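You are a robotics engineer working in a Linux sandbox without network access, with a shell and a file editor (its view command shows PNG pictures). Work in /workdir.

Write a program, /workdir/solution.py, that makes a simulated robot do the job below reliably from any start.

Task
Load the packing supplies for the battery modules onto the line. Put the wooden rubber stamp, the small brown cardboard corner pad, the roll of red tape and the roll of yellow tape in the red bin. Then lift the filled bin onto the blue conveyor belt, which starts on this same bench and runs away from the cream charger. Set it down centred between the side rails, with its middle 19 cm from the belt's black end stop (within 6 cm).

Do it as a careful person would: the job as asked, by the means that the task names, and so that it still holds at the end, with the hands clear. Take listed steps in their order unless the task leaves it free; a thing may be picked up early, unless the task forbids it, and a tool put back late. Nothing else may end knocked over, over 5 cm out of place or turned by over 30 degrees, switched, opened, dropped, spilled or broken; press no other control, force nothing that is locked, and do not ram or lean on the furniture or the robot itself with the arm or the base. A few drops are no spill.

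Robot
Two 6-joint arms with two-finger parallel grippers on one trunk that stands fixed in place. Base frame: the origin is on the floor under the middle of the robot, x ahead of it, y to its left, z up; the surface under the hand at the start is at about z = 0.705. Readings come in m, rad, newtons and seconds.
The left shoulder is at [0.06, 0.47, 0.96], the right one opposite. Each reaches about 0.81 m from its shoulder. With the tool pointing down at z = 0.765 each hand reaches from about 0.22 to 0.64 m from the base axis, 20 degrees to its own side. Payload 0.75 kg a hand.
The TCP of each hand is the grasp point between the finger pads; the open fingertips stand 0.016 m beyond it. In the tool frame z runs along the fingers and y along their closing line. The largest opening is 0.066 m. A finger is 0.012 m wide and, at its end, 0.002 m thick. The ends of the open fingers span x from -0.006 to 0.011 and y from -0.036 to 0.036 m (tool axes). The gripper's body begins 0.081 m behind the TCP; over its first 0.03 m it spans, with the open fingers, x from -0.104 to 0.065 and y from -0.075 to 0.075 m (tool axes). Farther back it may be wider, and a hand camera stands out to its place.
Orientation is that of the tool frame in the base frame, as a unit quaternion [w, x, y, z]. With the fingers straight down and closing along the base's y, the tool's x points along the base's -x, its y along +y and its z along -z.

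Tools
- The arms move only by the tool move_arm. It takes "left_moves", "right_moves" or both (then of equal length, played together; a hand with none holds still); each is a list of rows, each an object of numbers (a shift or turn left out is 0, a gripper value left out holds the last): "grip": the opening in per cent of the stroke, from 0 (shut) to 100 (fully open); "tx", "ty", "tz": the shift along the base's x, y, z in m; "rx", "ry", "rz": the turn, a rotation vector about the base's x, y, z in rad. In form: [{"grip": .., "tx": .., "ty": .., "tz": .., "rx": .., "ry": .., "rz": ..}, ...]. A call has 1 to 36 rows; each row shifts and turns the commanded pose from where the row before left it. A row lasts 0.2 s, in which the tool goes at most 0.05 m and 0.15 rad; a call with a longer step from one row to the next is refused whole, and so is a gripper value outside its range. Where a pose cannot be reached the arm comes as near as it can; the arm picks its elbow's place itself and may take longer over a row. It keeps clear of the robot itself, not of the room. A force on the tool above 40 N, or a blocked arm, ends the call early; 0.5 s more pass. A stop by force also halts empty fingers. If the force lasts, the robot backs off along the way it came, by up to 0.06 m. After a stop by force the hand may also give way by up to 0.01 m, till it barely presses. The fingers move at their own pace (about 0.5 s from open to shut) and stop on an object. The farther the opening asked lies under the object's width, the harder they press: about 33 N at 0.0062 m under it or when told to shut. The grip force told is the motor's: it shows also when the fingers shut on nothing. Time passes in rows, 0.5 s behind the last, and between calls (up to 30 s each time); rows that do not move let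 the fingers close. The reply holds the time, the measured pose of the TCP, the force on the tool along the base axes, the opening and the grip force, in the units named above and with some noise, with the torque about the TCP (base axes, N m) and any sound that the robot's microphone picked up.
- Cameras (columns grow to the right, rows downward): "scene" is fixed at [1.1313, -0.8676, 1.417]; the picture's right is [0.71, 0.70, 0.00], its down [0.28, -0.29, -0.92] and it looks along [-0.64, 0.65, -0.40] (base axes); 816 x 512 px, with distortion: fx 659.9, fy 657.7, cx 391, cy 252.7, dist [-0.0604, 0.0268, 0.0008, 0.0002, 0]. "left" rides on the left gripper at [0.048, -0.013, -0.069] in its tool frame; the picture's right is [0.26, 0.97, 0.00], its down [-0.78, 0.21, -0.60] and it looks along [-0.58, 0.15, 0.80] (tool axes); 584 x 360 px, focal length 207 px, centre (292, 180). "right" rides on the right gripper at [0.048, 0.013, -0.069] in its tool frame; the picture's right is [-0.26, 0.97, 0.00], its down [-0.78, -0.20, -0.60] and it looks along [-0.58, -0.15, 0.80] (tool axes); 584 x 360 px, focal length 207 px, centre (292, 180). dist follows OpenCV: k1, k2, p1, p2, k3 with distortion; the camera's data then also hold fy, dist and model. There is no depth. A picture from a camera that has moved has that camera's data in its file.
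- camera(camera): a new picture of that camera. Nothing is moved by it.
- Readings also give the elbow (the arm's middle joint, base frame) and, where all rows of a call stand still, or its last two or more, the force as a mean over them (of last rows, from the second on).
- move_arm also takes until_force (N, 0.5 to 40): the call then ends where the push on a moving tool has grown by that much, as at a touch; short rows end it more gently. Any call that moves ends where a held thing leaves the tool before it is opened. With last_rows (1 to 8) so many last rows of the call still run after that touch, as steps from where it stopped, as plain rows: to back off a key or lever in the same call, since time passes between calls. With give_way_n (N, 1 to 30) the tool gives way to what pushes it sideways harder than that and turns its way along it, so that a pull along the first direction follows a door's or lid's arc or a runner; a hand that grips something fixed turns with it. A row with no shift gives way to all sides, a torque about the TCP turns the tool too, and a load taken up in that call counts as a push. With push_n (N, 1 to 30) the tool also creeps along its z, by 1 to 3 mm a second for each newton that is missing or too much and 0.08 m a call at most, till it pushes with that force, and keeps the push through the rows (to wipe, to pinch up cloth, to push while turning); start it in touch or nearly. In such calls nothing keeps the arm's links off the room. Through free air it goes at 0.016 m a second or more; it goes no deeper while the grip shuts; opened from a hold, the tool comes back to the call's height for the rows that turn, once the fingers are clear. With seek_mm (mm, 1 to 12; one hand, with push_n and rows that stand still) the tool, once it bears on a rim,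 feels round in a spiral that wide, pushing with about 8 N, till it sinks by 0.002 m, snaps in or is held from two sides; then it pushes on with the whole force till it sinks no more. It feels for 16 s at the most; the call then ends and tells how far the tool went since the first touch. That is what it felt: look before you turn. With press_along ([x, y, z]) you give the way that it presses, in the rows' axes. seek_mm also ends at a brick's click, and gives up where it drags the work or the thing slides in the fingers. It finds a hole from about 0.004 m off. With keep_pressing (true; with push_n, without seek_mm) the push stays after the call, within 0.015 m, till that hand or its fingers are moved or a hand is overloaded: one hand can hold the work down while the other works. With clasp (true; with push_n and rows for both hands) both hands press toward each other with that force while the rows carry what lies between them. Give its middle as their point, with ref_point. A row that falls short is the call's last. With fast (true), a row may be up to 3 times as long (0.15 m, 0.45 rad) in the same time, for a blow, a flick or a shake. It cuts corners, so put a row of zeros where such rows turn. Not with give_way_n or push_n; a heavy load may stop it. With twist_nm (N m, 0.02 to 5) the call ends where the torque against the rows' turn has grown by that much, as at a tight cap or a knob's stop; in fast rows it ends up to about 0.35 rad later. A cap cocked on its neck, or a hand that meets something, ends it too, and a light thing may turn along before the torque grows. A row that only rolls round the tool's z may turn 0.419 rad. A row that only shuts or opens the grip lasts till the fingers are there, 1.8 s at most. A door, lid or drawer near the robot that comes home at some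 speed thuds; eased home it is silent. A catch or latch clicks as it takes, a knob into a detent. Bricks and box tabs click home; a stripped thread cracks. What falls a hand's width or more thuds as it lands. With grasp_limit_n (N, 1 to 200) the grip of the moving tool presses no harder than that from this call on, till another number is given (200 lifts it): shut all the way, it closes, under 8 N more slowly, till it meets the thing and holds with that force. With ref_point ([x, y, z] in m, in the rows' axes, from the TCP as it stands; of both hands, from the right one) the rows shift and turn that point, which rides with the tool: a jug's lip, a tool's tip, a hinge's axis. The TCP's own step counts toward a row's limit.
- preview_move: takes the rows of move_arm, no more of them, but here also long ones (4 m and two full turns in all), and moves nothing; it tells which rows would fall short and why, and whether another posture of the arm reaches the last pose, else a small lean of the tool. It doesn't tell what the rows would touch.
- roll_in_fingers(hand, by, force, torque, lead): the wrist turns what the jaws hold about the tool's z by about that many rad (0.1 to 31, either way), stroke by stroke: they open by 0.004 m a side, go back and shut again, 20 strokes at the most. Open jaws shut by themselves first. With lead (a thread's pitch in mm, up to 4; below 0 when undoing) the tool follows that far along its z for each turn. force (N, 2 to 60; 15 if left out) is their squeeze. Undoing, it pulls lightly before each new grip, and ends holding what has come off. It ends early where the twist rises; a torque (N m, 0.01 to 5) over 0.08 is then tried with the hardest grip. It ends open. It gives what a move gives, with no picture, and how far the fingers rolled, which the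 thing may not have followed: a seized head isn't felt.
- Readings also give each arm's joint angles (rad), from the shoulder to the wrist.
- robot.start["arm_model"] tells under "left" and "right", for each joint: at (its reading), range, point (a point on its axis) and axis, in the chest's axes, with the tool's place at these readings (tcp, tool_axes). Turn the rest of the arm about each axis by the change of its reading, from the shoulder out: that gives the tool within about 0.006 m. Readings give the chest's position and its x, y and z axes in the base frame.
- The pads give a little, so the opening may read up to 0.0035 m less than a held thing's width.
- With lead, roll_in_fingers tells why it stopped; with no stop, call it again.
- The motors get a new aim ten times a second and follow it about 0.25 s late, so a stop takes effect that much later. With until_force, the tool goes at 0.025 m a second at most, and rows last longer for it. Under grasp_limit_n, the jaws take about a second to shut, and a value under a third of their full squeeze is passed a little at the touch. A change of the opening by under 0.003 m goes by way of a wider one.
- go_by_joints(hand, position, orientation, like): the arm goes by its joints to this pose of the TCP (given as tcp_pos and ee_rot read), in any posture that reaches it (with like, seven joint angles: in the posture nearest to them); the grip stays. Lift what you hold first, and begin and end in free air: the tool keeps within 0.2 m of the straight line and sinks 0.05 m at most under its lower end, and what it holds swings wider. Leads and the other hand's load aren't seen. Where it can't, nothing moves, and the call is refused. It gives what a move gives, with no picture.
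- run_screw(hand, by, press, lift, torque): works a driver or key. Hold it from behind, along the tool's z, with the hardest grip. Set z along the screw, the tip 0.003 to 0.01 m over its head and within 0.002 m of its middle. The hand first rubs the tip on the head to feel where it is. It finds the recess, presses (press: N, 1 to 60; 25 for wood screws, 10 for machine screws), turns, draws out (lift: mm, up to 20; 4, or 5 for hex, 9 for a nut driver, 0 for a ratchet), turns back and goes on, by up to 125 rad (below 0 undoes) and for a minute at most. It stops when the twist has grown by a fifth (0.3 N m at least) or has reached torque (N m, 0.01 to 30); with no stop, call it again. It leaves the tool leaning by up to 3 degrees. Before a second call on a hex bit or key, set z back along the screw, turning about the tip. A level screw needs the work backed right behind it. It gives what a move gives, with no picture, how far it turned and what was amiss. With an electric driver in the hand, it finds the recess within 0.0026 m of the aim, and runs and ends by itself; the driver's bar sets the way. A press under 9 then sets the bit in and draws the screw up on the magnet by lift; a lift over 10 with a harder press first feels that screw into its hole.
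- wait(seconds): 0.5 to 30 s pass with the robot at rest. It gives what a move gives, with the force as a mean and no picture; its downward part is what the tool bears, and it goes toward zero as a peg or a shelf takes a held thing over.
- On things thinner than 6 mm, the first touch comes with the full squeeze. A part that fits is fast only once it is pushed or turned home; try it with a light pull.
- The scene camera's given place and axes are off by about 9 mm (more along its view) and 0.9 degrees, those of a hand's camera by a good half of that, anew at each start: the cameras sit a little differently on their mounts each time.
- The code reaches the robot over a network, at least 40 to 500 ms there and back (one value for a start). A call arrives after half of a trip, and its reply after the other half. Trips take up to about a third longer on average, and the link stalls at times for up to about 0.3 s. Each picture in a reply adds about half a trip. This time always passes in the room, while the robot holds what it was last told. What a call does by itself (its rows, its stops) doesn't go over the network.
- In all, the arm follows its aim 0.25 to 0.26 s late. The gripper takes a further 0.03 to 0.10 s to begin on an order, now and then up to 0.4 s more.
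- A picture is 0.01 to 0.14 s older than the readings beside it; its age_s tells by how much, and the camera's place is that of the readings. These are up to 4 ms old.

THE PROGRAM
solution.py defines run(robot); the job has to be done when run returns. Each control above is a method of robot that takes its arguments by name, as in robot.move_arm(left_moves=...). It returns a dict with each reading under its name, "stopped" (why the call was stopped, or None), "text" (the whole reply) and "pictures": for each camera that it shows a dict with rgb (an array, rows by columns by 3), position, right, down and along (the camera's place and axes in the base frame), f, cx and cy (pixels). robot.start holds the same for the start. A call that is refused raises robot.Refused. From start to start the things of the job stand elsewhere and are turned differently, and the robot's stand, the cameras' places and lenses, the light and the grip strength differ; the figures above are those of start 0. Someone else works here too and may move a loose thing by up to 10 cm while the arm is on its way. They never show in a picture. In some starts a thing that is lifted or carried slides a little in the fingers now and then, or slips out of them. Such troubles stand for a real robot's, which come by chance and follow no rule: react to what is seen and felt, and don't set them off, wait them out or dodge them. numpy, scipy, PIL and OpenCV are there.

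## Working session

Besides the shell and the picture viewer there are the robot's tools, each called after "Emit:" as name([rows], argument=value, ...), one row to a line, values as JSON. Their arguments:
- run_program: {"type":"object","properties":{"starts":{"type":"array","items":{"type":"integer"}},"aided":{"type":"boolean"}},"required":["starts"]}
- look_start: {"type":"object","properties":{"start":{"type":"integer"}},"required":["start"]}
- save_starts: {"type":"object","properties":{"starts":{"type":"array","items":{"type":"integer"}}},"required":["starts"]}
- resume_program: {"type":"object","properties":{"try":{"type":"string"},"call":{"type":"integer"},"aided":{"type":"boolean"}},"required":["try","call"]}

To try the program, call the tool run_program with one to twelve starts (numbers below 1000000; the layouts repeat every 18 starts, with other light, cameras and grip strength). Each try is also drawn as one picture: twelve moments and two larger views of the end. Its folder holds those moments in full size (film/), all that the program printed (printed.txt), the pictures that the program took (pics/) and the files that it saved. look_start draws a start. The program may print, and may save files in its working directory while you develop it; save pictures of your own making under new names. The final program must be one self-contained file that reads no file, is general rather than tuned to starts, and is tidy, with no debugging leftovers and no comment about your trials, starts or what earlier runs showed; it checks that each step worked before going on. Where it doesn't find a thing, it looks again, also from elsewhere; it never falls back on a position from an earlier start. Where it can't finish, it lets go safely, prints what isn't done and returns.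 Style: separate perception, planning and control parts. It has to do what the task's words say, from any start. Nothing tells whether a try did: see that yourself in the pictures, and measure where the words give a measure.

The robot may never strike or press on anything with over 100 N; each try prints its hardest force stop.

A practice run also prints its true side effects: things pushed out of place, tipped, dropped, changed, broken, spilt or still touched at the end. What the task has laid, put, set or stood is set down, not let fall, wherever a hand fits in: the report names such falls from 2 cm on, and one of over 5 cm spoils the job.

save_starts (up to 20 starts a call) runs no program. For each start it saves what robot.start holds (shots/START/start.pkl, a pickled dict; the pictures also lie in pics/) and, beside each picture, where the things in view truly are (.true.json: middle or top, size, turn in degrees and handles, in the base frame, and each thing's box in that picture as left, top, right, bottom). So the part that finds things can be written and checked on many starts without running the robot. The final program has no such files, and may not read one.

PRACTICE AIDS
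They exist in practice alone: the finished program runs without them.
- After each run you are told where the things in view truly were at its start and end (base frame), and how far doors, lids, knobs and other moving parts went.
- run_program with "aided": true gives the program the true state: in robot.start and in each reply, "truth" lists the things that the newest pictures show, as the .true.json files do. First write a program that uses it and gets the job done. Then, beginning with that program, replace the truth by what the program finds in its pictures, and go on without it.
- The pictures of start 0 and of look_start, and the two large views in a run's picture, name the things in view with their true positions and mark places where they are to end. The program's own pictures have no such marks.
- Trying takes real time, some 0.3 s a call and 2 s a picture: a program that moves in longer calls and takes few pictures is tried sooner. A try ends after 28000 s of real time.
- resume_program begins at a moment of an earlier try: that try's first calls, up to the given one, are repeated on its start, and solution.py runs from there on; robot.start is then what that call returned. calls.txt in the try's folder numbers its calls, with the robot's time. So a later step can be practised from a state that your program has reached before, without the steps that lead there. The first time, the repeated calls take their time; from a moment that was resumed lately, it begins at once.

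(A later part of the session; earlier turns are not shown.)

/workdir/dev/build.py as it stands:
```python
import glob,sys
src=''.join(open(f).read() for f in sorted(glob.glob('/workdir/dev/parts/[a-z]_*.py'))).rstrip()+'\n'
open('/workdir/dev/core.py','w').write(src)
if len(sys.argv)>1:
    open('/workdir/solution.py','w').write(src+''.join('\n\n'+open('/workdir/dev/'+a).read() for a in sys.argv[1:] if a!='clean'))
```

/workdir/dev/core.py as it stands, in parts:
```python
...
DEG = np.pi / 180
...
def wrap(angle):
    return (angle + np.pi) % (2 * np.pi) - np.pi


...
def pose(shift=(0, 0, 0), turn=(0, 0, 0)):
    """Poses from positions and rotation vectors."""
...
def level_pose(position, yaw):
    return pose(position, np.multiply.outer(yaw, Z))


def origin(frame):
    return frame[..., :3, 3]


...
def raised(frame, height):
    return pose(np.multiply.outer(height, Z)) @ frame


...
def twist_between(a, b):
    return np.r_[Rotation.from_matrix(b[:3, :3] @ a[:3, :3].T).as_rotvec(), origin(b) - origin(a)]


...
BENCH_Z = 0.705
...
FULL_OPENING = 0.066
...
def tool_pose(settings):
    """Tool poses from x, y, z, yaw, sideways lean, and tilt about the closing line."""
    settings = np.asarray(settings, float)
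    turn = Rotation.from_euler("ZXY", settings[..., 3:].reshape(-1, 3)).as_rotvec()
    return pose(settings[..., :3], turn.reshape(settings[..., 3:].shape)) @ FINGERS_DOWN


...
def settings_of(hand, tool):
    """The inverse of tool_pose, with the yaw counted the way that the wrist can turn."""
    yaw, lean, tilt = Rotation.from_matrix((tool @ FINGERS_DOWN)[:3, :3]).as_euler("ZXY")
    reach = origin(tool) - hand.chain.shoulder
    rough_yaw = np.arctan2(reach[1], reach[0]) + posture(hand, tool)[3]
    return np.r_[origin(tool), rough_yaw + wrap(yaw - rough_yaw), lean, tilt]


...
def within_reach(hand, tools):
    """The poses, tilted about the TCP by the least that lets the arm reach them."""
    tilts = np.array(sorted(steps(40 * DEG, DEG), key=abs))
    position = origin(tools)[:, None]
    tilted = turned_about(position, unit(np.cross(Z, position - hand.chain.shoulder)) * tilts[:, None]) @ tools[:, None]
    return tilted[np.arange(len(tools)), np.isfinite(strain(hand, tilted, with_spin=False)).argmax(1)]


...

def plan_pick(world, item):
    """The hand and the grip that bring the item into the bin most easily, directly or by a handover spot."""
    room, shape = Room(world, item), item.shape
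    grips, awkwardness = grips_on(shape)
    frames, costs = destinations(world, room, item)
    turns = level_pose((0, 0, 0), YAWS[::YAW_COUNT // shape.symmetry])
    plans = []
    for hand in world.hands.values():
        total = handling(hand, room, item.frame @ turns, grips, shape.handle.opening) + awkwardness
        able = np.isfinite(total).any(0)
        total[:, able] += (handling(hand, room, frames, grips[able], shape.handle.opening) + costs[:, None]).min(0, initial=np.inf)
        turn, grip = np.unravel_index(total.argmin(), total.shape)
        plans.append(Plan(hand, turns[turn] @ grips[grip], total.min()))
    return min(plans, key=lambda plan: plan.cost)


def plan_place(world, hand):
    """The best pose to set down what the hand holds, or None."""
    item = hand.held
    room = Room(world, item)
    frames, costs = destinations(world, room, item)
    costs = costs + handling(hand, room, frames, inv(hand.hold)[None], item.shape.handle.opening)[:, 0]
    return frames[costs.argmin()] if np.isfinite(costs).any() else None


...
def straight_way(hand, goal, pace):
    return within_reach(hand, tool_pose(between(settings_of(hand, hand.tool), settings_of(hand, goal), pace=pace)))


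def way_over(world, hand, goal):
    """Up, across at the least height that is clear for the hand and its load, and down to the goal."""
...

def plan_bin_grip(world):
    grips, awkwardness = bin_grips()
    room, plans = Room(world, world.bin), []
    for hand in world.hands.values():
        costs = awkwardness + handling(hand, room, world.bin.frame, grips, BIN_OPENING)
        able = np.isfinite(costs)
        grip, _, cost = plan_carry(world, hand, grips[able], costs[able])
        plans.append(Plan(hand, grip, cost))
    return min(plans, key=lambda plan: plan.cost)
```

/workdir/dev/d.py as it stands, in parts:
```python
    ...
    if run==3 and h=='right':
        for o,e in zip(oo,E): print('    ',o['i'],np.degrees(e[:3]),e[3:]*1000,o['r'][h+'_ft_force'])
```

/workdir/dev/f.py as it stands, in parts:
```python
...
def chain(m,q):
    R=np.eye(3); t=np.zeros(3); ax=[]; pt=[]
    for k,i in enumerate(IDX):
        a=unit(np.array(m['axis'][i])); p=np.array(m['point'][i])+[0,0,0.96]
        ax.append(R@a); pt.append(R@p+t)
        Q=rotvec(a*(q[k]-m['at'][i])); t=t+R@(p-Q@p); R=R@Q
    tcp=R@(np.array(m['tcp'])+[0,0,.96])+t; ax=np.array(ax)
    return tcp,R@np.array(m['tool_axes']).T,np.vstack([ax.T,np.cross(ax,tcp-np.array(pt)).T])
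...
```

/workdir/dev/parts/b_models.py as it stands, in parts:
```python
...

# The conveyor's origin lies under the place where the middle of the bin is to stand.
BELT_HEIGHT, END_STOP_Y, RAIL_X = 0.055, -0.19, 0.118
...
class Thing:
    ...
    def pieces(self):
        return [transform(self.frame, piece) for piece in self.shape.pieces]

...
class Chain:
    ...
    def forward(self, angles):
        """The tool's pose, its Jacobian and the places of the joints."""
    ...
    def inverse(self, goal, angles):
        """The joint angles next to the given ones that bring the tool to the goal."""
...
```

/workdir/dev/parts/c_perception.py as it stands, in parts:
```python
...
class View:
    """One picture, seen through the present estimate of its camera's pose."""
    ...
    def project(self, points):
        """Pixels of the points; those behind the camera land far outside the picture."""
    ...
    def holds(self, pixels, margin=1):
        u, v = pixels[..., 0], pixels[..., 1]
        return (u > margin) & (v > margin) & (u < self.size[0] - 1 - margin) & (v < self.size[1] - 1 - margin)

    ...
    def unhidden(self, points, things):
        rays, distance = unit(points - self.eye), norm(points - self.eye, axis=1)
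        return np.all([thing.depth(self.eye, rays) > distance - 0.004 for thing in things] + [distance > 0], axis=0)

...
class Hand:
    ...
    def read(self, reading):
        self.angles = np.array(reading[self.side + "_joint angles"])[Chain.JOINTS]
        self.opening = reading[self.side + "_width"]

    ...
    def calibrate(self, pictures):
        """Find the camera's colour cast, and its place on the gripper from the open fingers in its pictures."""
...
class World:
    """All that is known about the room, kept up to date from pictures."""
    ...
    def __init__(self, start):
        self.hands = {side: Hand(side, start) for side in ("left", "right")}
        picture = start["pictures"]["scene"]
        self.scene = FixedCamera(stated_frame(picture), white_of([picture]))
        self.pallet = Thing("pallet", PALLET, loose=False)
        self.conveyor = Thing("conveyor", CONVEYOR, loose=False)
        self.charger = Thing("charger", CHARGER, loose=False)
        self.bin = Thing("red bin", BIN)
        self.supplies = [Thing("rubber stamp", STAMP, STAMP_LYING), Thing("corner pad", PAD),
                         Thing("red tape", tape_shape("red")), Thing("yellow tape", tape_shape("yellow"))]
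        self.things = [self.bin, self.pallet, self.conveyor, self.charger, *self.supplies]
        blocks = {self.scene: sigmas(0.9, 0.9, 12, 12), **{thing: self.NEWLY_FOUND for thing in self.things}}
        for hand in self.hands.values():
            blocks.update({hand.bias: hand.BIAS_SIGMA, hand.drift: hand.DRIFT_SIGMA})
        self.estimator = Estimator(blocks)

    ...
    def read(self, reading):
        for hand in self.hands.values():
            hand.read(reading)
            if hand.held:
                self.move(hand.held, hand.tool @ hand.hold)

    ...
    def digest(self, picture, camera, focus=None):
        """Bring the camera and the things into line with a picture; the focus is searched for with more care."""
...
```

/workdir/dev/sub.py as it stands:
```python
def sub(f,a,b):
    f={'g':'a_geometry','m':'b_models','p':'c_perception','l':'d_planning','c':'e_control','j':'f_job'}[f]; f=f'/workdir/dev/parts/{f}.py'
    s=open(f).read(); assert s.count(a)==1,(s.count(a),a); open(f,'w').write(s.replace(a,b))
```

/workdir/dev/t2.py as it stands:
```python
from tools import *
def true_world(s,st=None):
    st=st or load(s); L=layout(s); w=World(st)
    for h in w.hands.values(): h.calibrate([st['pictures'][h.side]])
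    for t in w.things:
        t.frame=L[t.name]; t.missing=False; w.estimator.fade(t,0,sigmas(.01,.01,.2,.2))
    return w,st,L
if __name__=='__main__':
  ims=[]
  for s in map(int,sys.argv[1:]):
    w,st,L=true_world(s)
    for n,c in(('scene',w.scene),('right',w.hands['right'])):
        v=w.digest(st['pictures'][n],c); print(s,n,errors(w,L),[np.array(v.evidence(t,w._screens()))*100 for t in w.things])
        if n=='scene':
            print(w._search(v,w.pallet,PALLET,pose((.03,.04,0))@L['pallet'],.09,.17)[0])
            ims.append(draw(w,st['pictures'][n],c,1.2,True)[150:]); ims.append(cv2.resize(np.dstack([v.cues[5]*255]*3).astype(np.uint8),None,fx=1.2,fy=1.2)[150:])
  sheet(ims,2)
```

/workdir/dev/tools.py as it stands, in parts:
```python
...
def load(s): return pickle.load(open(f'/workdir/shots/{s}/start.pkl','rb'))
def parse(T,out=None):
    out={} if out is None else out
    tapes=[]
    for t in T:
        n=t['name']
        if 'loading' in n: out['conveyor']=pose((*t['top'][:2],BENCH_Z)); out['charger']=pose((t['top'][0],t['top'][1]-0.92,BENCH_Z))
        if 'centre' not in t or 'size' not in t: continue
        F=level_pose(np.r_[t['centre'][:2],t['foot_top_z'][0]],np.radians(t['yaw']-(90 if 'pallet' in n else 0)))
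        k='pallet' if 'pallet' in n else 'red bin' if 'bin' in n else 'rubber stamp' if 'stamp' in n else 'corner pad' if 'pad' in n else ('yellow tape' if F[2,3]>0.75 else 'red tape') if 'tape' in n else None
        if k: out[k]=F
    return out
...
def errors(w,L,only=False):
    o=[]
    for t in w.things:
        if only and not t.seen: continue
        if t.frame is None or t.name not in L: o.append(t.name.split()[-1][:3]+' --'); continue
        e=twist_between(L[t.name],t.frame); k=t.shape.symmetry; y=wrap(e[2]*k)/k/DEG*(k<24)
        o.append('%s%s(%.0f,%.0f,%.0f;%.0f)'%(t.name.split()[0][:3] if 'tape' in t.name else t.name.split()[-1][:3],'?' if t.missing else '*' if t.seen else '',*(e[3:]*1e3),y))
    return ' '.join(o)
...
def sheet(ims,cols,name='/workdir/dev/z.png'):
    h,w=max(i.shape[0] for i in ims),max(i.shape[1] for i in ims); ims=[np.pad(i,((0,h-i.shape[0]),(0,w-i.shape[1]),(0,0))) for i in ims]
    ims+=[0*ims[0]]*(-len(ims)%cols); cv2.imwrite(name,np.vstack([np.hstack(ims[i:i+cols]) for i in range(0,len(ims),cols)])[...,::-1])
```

```bash
cd /workdir/dev; export OMP_NUM_THREADS=1; cat > t5.py <<'E'
from t2 import *
def wire(im,v,t,sc,col,off=(0,0)):
    for P in t.pieces():
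        h=ConvexHull(P)
        for f,(tri,nb) in enumerate(zip(h.simplices,h.neighbors)):
            for c,o in enumerate(nb):
                if o>f and h.equations[f,:3]@h.equations[o,:3]<0.9:
                    q=v.project(P[np.delete(tri,c)])
                    if abs(q).max()<2000:
                        a,b=np.round(((q+.5-off)*sc-.5)*8).astype(int); cv2.line(im,tuple(a.tolist()),tuple(b.tolist()),col,1,cv2.LINE_AA,3)
def crop(w,pic,cam,pt,r,sc,things):
    v=View(pic,cam); c=np.clip(v.project(np.array(pt)).astype(int)-r,0,v.size-2*np.array(r))
    im=cv2.resize(pic['rgb'][c[1]:c[1]+2*r[1],c[0]:c[0]+2*r[0]],None,fx=sc,fy=sc,interpolation=cv2.INTER_CUBIC); im2=im.copy()
    for t in things: wire(im2,v,t,sc,(255,0,255),c)
    return im,im2
if __name__=='__main__':
  ims=[]
  for run in (3,14):
    st,LL=pickle.load(open(f'../runs/003_start{run}/log.pkl','rb')); w,st,L=true_world(run,st)
    for h,cmd,r,c,sc in LL:
        w.read(r)
        if h=='right':
            v=w.digest(c['pictures'][h],w.hands[h]); pt=origin(L['corner pad'])+[0,-.03,0.02]
            print(run,origin(w.hands[h].tool)*1e2,v.project(pt),v.unhidden(pt[None],w._robot))
            if v.unhidden(pt[None],w._robot)[0] and v.holds(v.project(pt)) and len(ims)<12: ims+=crop(w,c['pictures'][h],w.hands[h],pt,(80,60),3,[w.charger,w.pallet,w.supplies[1]])
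  sheet(ims,4)
E
python t5.py
```

```text
3 [ 29.5 -19.7  99.4] [279.6 177.4] [ True]
3 [ 39.1 -20.2  95.2] [267.5 146.3] [ True]
3 [ 39.4 -25.   89.3] [238.2 148. ] [ True]
3 [ 34.3 -15.1  97.7] [160.5  79.1] [ True]
3 [37.  -2.2 99.9] [ -57.4 -171.6] [ True]
3 [41.   3.1 97. ] [-1433.5 -1512.8] [ True]
3 [ 49.4 -20.   95.5] [276.9  17. ] [ True]
3 [ 49.5 -15.1  95.4] [334.4 -29.8] [ True]
3 [ 39.6 -24.9  94.4] [345.3 121.3] [ True]
3 [ 34.6 -30.1  85. ] [338.6 207.5] [ True]
3 [ 34.4 -30.2  84.9] [214.5 199.9] [False]
3 [ 44.4 -22.1  85.6] [243.9 134.4] [ True]
3 [ 29.9 -19.8  99.6] [277.6 176.8] [ True]
3 [ 30.  -34.8 105.4] [345.6 152.2] [ True]
3 [ 29.7 -35.  105.6] [345.7 153. ] [False]
3 [ 29.7 -35.  105.6] [345.6 152.9] [False]
3 [ 29.7 -35.  105.6] [345.8 152.9] [False]
3 [ 49.8 -19.8  95.5] [245.3  77.6] [ True]
3 [ 49.5 -19.8  95.5] [248.8  40.8] [ True]
3 [ 49.6 -20.   95.6] [278.1  15.8] [ True]
14 [ 29.6 -20.   99.4] [272.5 145.4] [ True]
14 [ 39.2 -20.2  95.1] [252.7  99.7] [ True]
14 [ 39.6 -25.1  89.8] [273.1  97.7] [ True]
14 [ 34.7 -15.4  98.2] [200.3  39.6] [ True]
14 [ 37.4  -2.3 100. ] [ -75.4 -349. ] [ True]
14 [41.   2.9 96.5] [207291.5  -5834.5] [ True]
14 [ 49.5 -20.1  95.8] [349.4   5.7] [ True]
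14 [ 49.6 -15.2  95.6] [391.   27.1] [ True]
14 [ 39.8 -25.   94.5] [299.6  88.1] [ True]
14 [ 34.6 -30.1  84.7] [338.9 159.7] [ True]
14 [ 34.4 -30.3  84.6] [262.6 174.2] [ True]
14 [ 44.6 -22.5  85.5] [251.8  49.3] [ True]
14 [ 29.9 -20.   99.2] [273.  146.4] [ True]
14 [ 30.2 -34.7 105. ] [347.3 118.7] [ True]
14 [ 29.9 -34.9 105.1] [347.3 120.5] [ True]
14 [ 29.8 -34.9 105.1] [347.3 120.6] [ True]
14 [ 29.8 -34.9 105.1] [347.3 120.3] [ True]
14 [ 49.6 -20.3  95.2] [223.6   2.6] [ True]
14 [ 49.7 -20.1  95.5] [287.9 -35.9] [ True]
14 [ 49.8 -20.   95.5] [352.5   4.1] [ True]
```

View /workdir/dev/z.png

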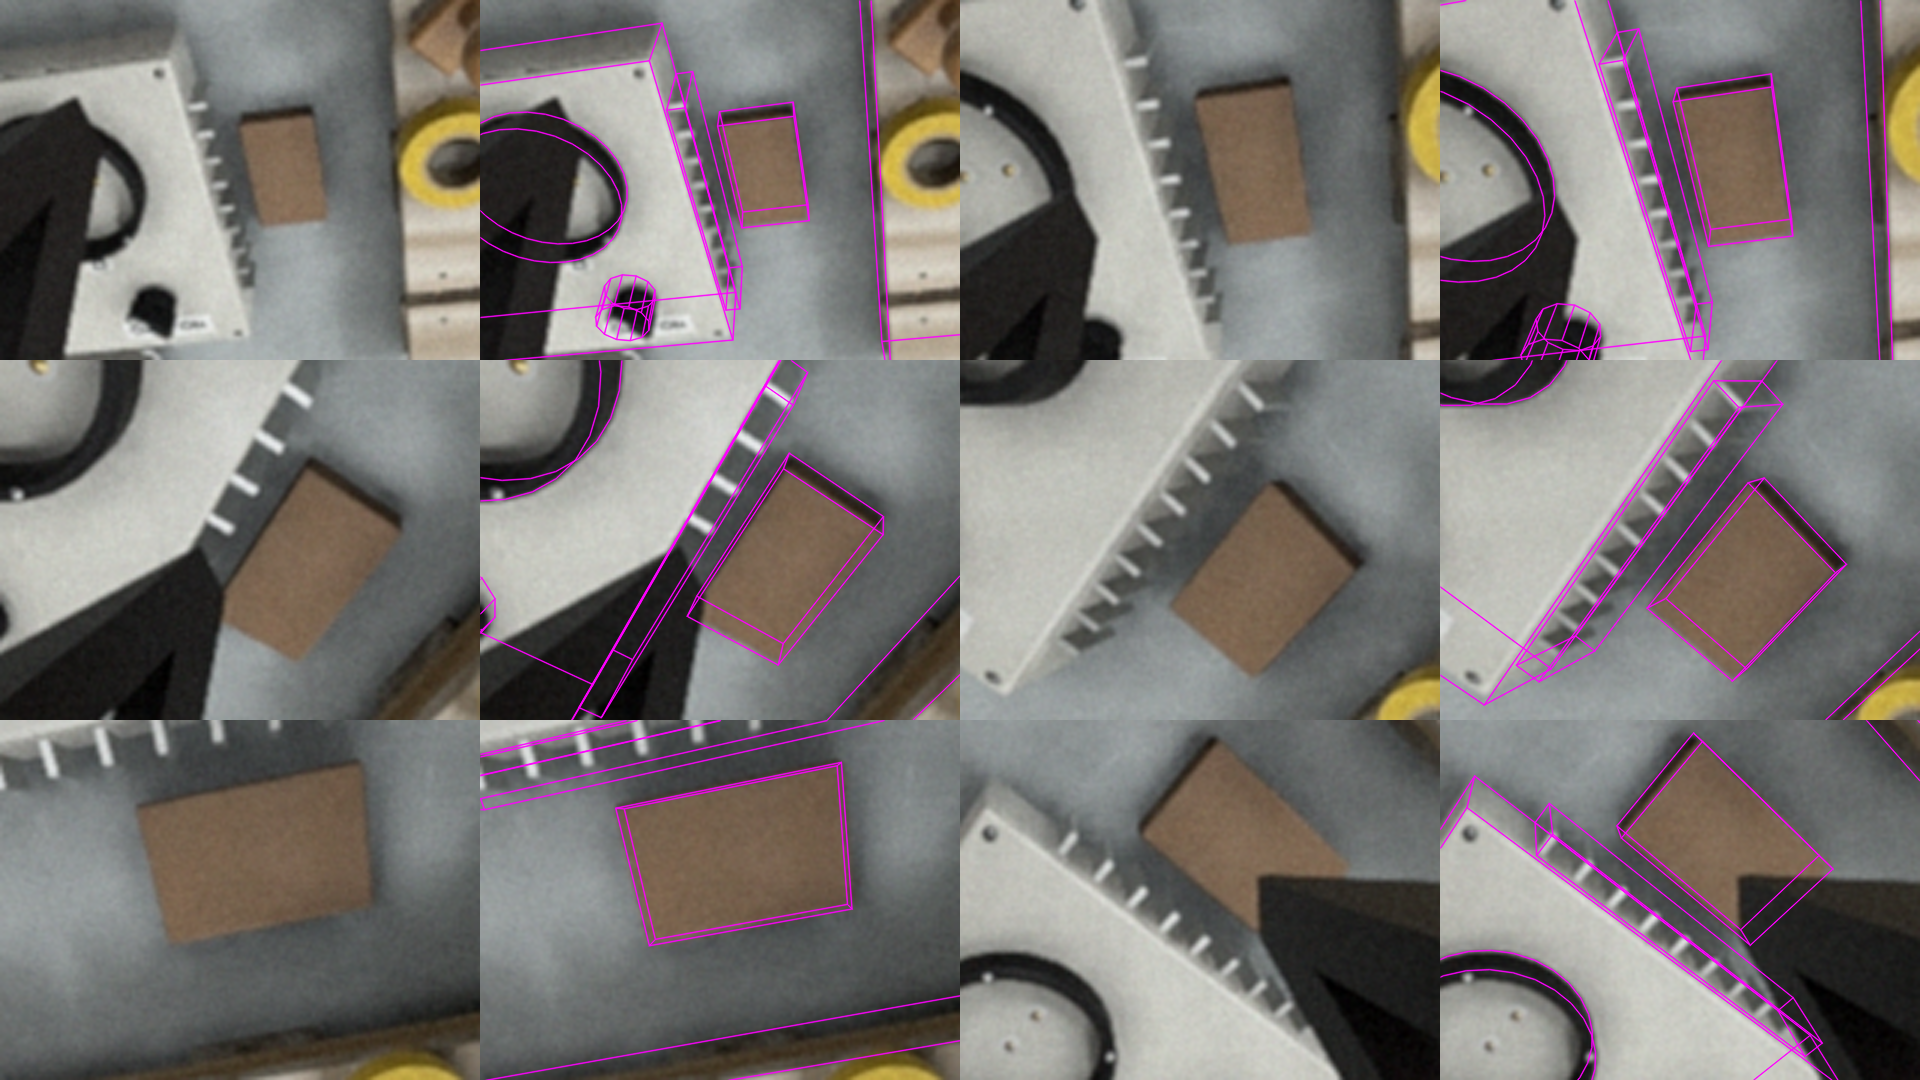

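```bash
cd /workdir/dev; cat > parts/e_control.py <<'E'

# ======================================================================================
# Control
# ======================================================================================

class Setback(Exception):
    """A step did not work. The job goes on from what is seen and felt then."""


class Driver:
    """Brings the grippers to true poses in spite of the joints' friction, and feeds readings and pictures to the world."""
    ROW_KEYS = "rx", "ry", "rz", "tx", "ty", "tz"

    def __init__(self, robot, world):
        self.robot, self.world, self.reading = robot, world, robot.start
        self.senses = {hand: np.ones(6) for hand in world.hands.values()}

    def picture(self, name):
        return self.robot.camera(camera=name)["pictures"][name]

    def look(self, hand, focus=None):
        self.world.digest(self.picture(hand.side), hand, focus)

    def overlook(self, focus=None):
        self.world.digest(self.picture("scene"), self.world.scene, focus)

    def play(self, hand, rows):
        for i in range(0, len(rows), 36):
            try:
                self.reading = self.robot.move_arm(**{hand.side + "_moves": rows[i:i + 36]})
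            except self.robot.Refused as refusal:
                raise Setback(f"a move was refused ({refusal})") from refusal
            self.world.read(self.reading)
            if self.reading["stopped"]:
                raise Setback(f"the {hand.side} arm was stopped ({self.reading['stopped']})")

    def grip(self, hand, opening):
        self.play(hand, [{"grip": min(100.0, 100 * opening / FULL_OPENING)}])

    def follow(self, hand, way):
        """Run through the true tool poses, leading each joint by its lag."""
        senses, rows = self.senses[hand], []
        angles = farthest = hand.angles + hand.error
        aim = self._aim(hand, angles, hand.tool)
        for goal in way:
            angles = hand.chain.inverse(goal, angles)
            senses[(angles - farthest) * senses < -0.0008] *= -1
            farthest = np.where((angles - farthest) * senses > 0, angles, farthest)
            last, aim = aim, self._aim(hand, angles, goal)
            twist = twist_between(last, aim)
            count = 1 + int(max(norm(twist[:3]) / 0.14, norm(twist[3:]) / 0.04))
            rows += [dict(zip(self.ROW_KEYS, (twist / count).tolist()))] * count
        self.play(hand, rows)

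    def _aim(self, hand, angles, tool):
        """The command under which the joints, coming the way they last went, rest at these true angles."""
        lever = norm((origin(tool) - hand.chain.shoulder)[:2])
        sag = np.array([0, 0.04 * lever, 0.009, 0, 0, 0])
        friction = 0.9 * np.array([0.003, 0.04 * lever, 0.011, 0.003, 0.005, 0.005])
        return hand.chain.forward(angles - hand.error - sag + friction * self.senses[hand])[0]

    def travel(self, hand, goal):
        self.follow(hand, way_over(self.world, hand, goal))

    def approach(self, hand, goal, tolerance=np.inf):
        """Go slowly and straight to the goal, then correct what is left till it is within the tolerance."""
        goal = within_reach(hand, goal[None])[0]
        self.follow(hand, straight_way(hand, goal, 0.008))
        for _ in range(3):
            if mismatch(hand.tool, goal) > tolerance:
                self.follow(hand, [goal])

    def descend(self, hand, goal):
        """Come down to a pose at or near touch, without pushing on against anything that is in the way."""
        self.approach(hand, goal)
        if 0.002 < mismatch(hand.tool, goal) < 0.008:
            self.follow(hand, [goal])

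    def rise(self, hand, height):
        self.follow(hand, straight_way(hand, raised(hand.tool, height), 0.01))

E
cat > parts/f_job.py <<'E'

# ======================================================================================
# The job
# ======================================================================================

# Tool settings from which each hand's camera overlooks its side of the bench, and at which it waits.
LOOKOUTS = {"left": [(0.36, 0.16, 1.05, -20 * DEG, 0, 0), (0.44, 0.3, 1.03, -90 * DEG, 0, 0), (0.4, 0.4, 1.0, 0, 0, 0)],
            "right": [(0.33, -0.2, 1.03, 0, 0, 0), (0.42, -0.2, 1.0, 90 * DEG, 0, 0), (0.42, -0.36, 0.98, 90 * DEG, 0, 0),
                      (0.36, -0.4, 0.98, 0, 0, 0)]}
MOST_STEPS = 60


class Job:
    """Takes one step at a time, each chosen from the present state of the world."""

    def __init__(self, robot):
        self.world = World(robot.start)
        self.driver = Driver(robot, self.world)
        self.start = robot.start

    def survey(self):
        world, driver = self.world, self.driver
        shots = []
        for side, hand in world.hands.items():
            pictures = [self.start["pictures"][side]]
            shots.append((self.start, pictures[0], hand))
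            for lookout in LOOKOUTS[side]:
                driver.travel(hand, tool_pose(lookout))
                pictures.append(driver.picture(side))
                shots.append((driver.reading, pictures[-1], hand))
            hand.calibrate(pictures)
        for reading, picture, camera in [(driver.reading, driver.picture("scene"), world.scene), *shots]:
            world.read(reading)
            world.digest(picture, camera)
        world.read(driver.reading)


def run(robot):
    Job(robot).survey()
E
python - <<'E'
from sub import sub
sub('g','''def circle(''','''def mismatch(a, b, lever=0.06):
    """How far apart two poses are; a turn counts as the way that it makes at the lever's end."""
    return norm(twist_between(a, b) * np.repeat((lever, 1), 3))


def circle(''')
E
cat > harness.py <<'E'
import pickle as _pickle, time as _time
_LOG, _TRUE = [], {}
def _parse(T, out):
    for t in T:
        n = t['name']
        if 'loading' in n: out['conveyor'] = pose((*t['top'][:2], BENCH_Z)); out['charger'] = pose((t['top'][0], t['top'][1] - 0.92, BENCH_Z))
        if 'centre' not in t or 'size' not in t: continue
        F = level_pose(np.r_[t['centre'][:2], t['foot_top_z'][0]], np.radians(t['yaw'] - (90 if 'pallet' in n else 0)))
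        k = 'pallet' if 'pallet' in n else 'red bin' if 'bin' in n else 'rubber stamp' if 'stamp' in n else 'corner pad' if 'pad' in n else 'tape' if 'tape' in n else None
        if k == 'tape': out.setdefault('tapes', []).append(F)
        elif k: out[k] = F
def _errors(w):
    o = []
    for t in w.things:
        F = _TRUE.get(t.name)
        if 'tape' in t.name and t.frame is not None and _TRUE.get('tapes'): F = min(_TRUE['tapes'], key=lambda F: norm(origin(F) - origin(t.frame)))
        nm = t.name.split()[0][:3] if 'tape' in t.name else t.name.split()[-1][:3]
        if t.frame is None or t.missing: o.append(nm + '?')
        elif F is not None and t.seen:
            e = twist_between(F, t.frame); k = t.shape.symmetry
            o.append('%s(%.0f,%.0f,%.0f;%.0f)' % (nm, *(e[3:] * 1e3), wrap(e[2] * k) / k / DEG * (k < 24)))
        elif t.seen: o.append(nm)
    return ' '.join(o)
class _Rob:
    def __init__(s, r): s.r = r; s.start = r.start; s.Refused = r.Refused; _parse(r.start.get('truth', []), _TRUE); _LOG.append(('start', {}, r.start))
    def __getattr__(s, n):
        def f(**k):
            r = getattr(s.r, n)(**k); _LOG.append((n, k, r))
            if r.get('truth'): _TRUE.pop('tapes', None); _parse(r['truth'], _TRUE)
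            if r.get('stopped'): print('   [%d] STOP' % (len(_LOG) - 1), r['text'].replace('\n', ' | ')[:700])
            for line in r['text'].split('\n'):
                if 'sound' in line.lower() or 'heard' in line.lower(): print('   [%d] %s' % (len(_LOG) - 1, line))
            return r
        return f
def _wrap(cls, name, after):
    if not hasattr(cls, name): return
    old = getattr(cls, name)
    def new(s, *a, **k):
        r = old(s, *a, **k); after(s, r, *a, **k); return r
    setattr(cls, name, new)
def _v(x, f='%.1f'): return '(' + ','.join(f % v for v in x) + ')'
_wrap(World, 'digest', lambda w, r, pic, cam, focus=None: print('   [%d] look %s %s: %s' % (len(_LOG) - 1, getattr(cam, 'side', 'scene'), focus.name if focus else '', _errors(w))))
def _moved(tag):
    def f(d, r, hand, goal, *a, **k):
        e = twist_between(goal, hand.tool)
        print('   [%d] %s %s %s err %s %s F %s' % (len(_LOG) - 1, tag, hand.side, _v(settings_of(hand, goal) / [1, 1, 1, DEG, DEG, DEG], '%.3g'), _v(e[3:] * 1e3), _v(e[:3] / DEG), _v(d.reading[hand.side + '_ft_force'], '%.0f')))
    return f
for _n in ('travel', 'approach', 'descend'): _wrap(Driver, _n, _moved(_n))
_wrap(Driver, 'grip', lambda d, r, hand, o: print('   [%d] grip %s %.3f -> %.4f %.0f N' % (len(_LOG) - 1, hand.side, o, hand.opening, d.reading[hand.side + '_gripper_force'])))
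def _wrap_plan(name):
    old = globals()[name]
    def new(*a, **k):
        t0 = _time.time(); r = old(*a, **k)
        print('  %s %.0fs' % (name, _time.time() - t0), (r.hand.side, '%.1f' % r.cost) if isinstance(r, Plan) else ''); return r
    globals()[name] = new
for _n in ('plan_pick', 'plan_place', 'plan_bin_grip'): _wrap_plan(_n)
_run = run
def run(robot):
    t0 = _time.time()
    try: _run(_Rob(robot))
    finally:
        _pickle.dump(_LOG, open('log.pkl', 'wb')); print('calls', len(_LOG), 'real %.0f s' % (_time.time() - t0), 'cpu %.0f' % _time.process_time())
E
python build.py harness.py; python -c "import core"
```

```text
(no output)
```

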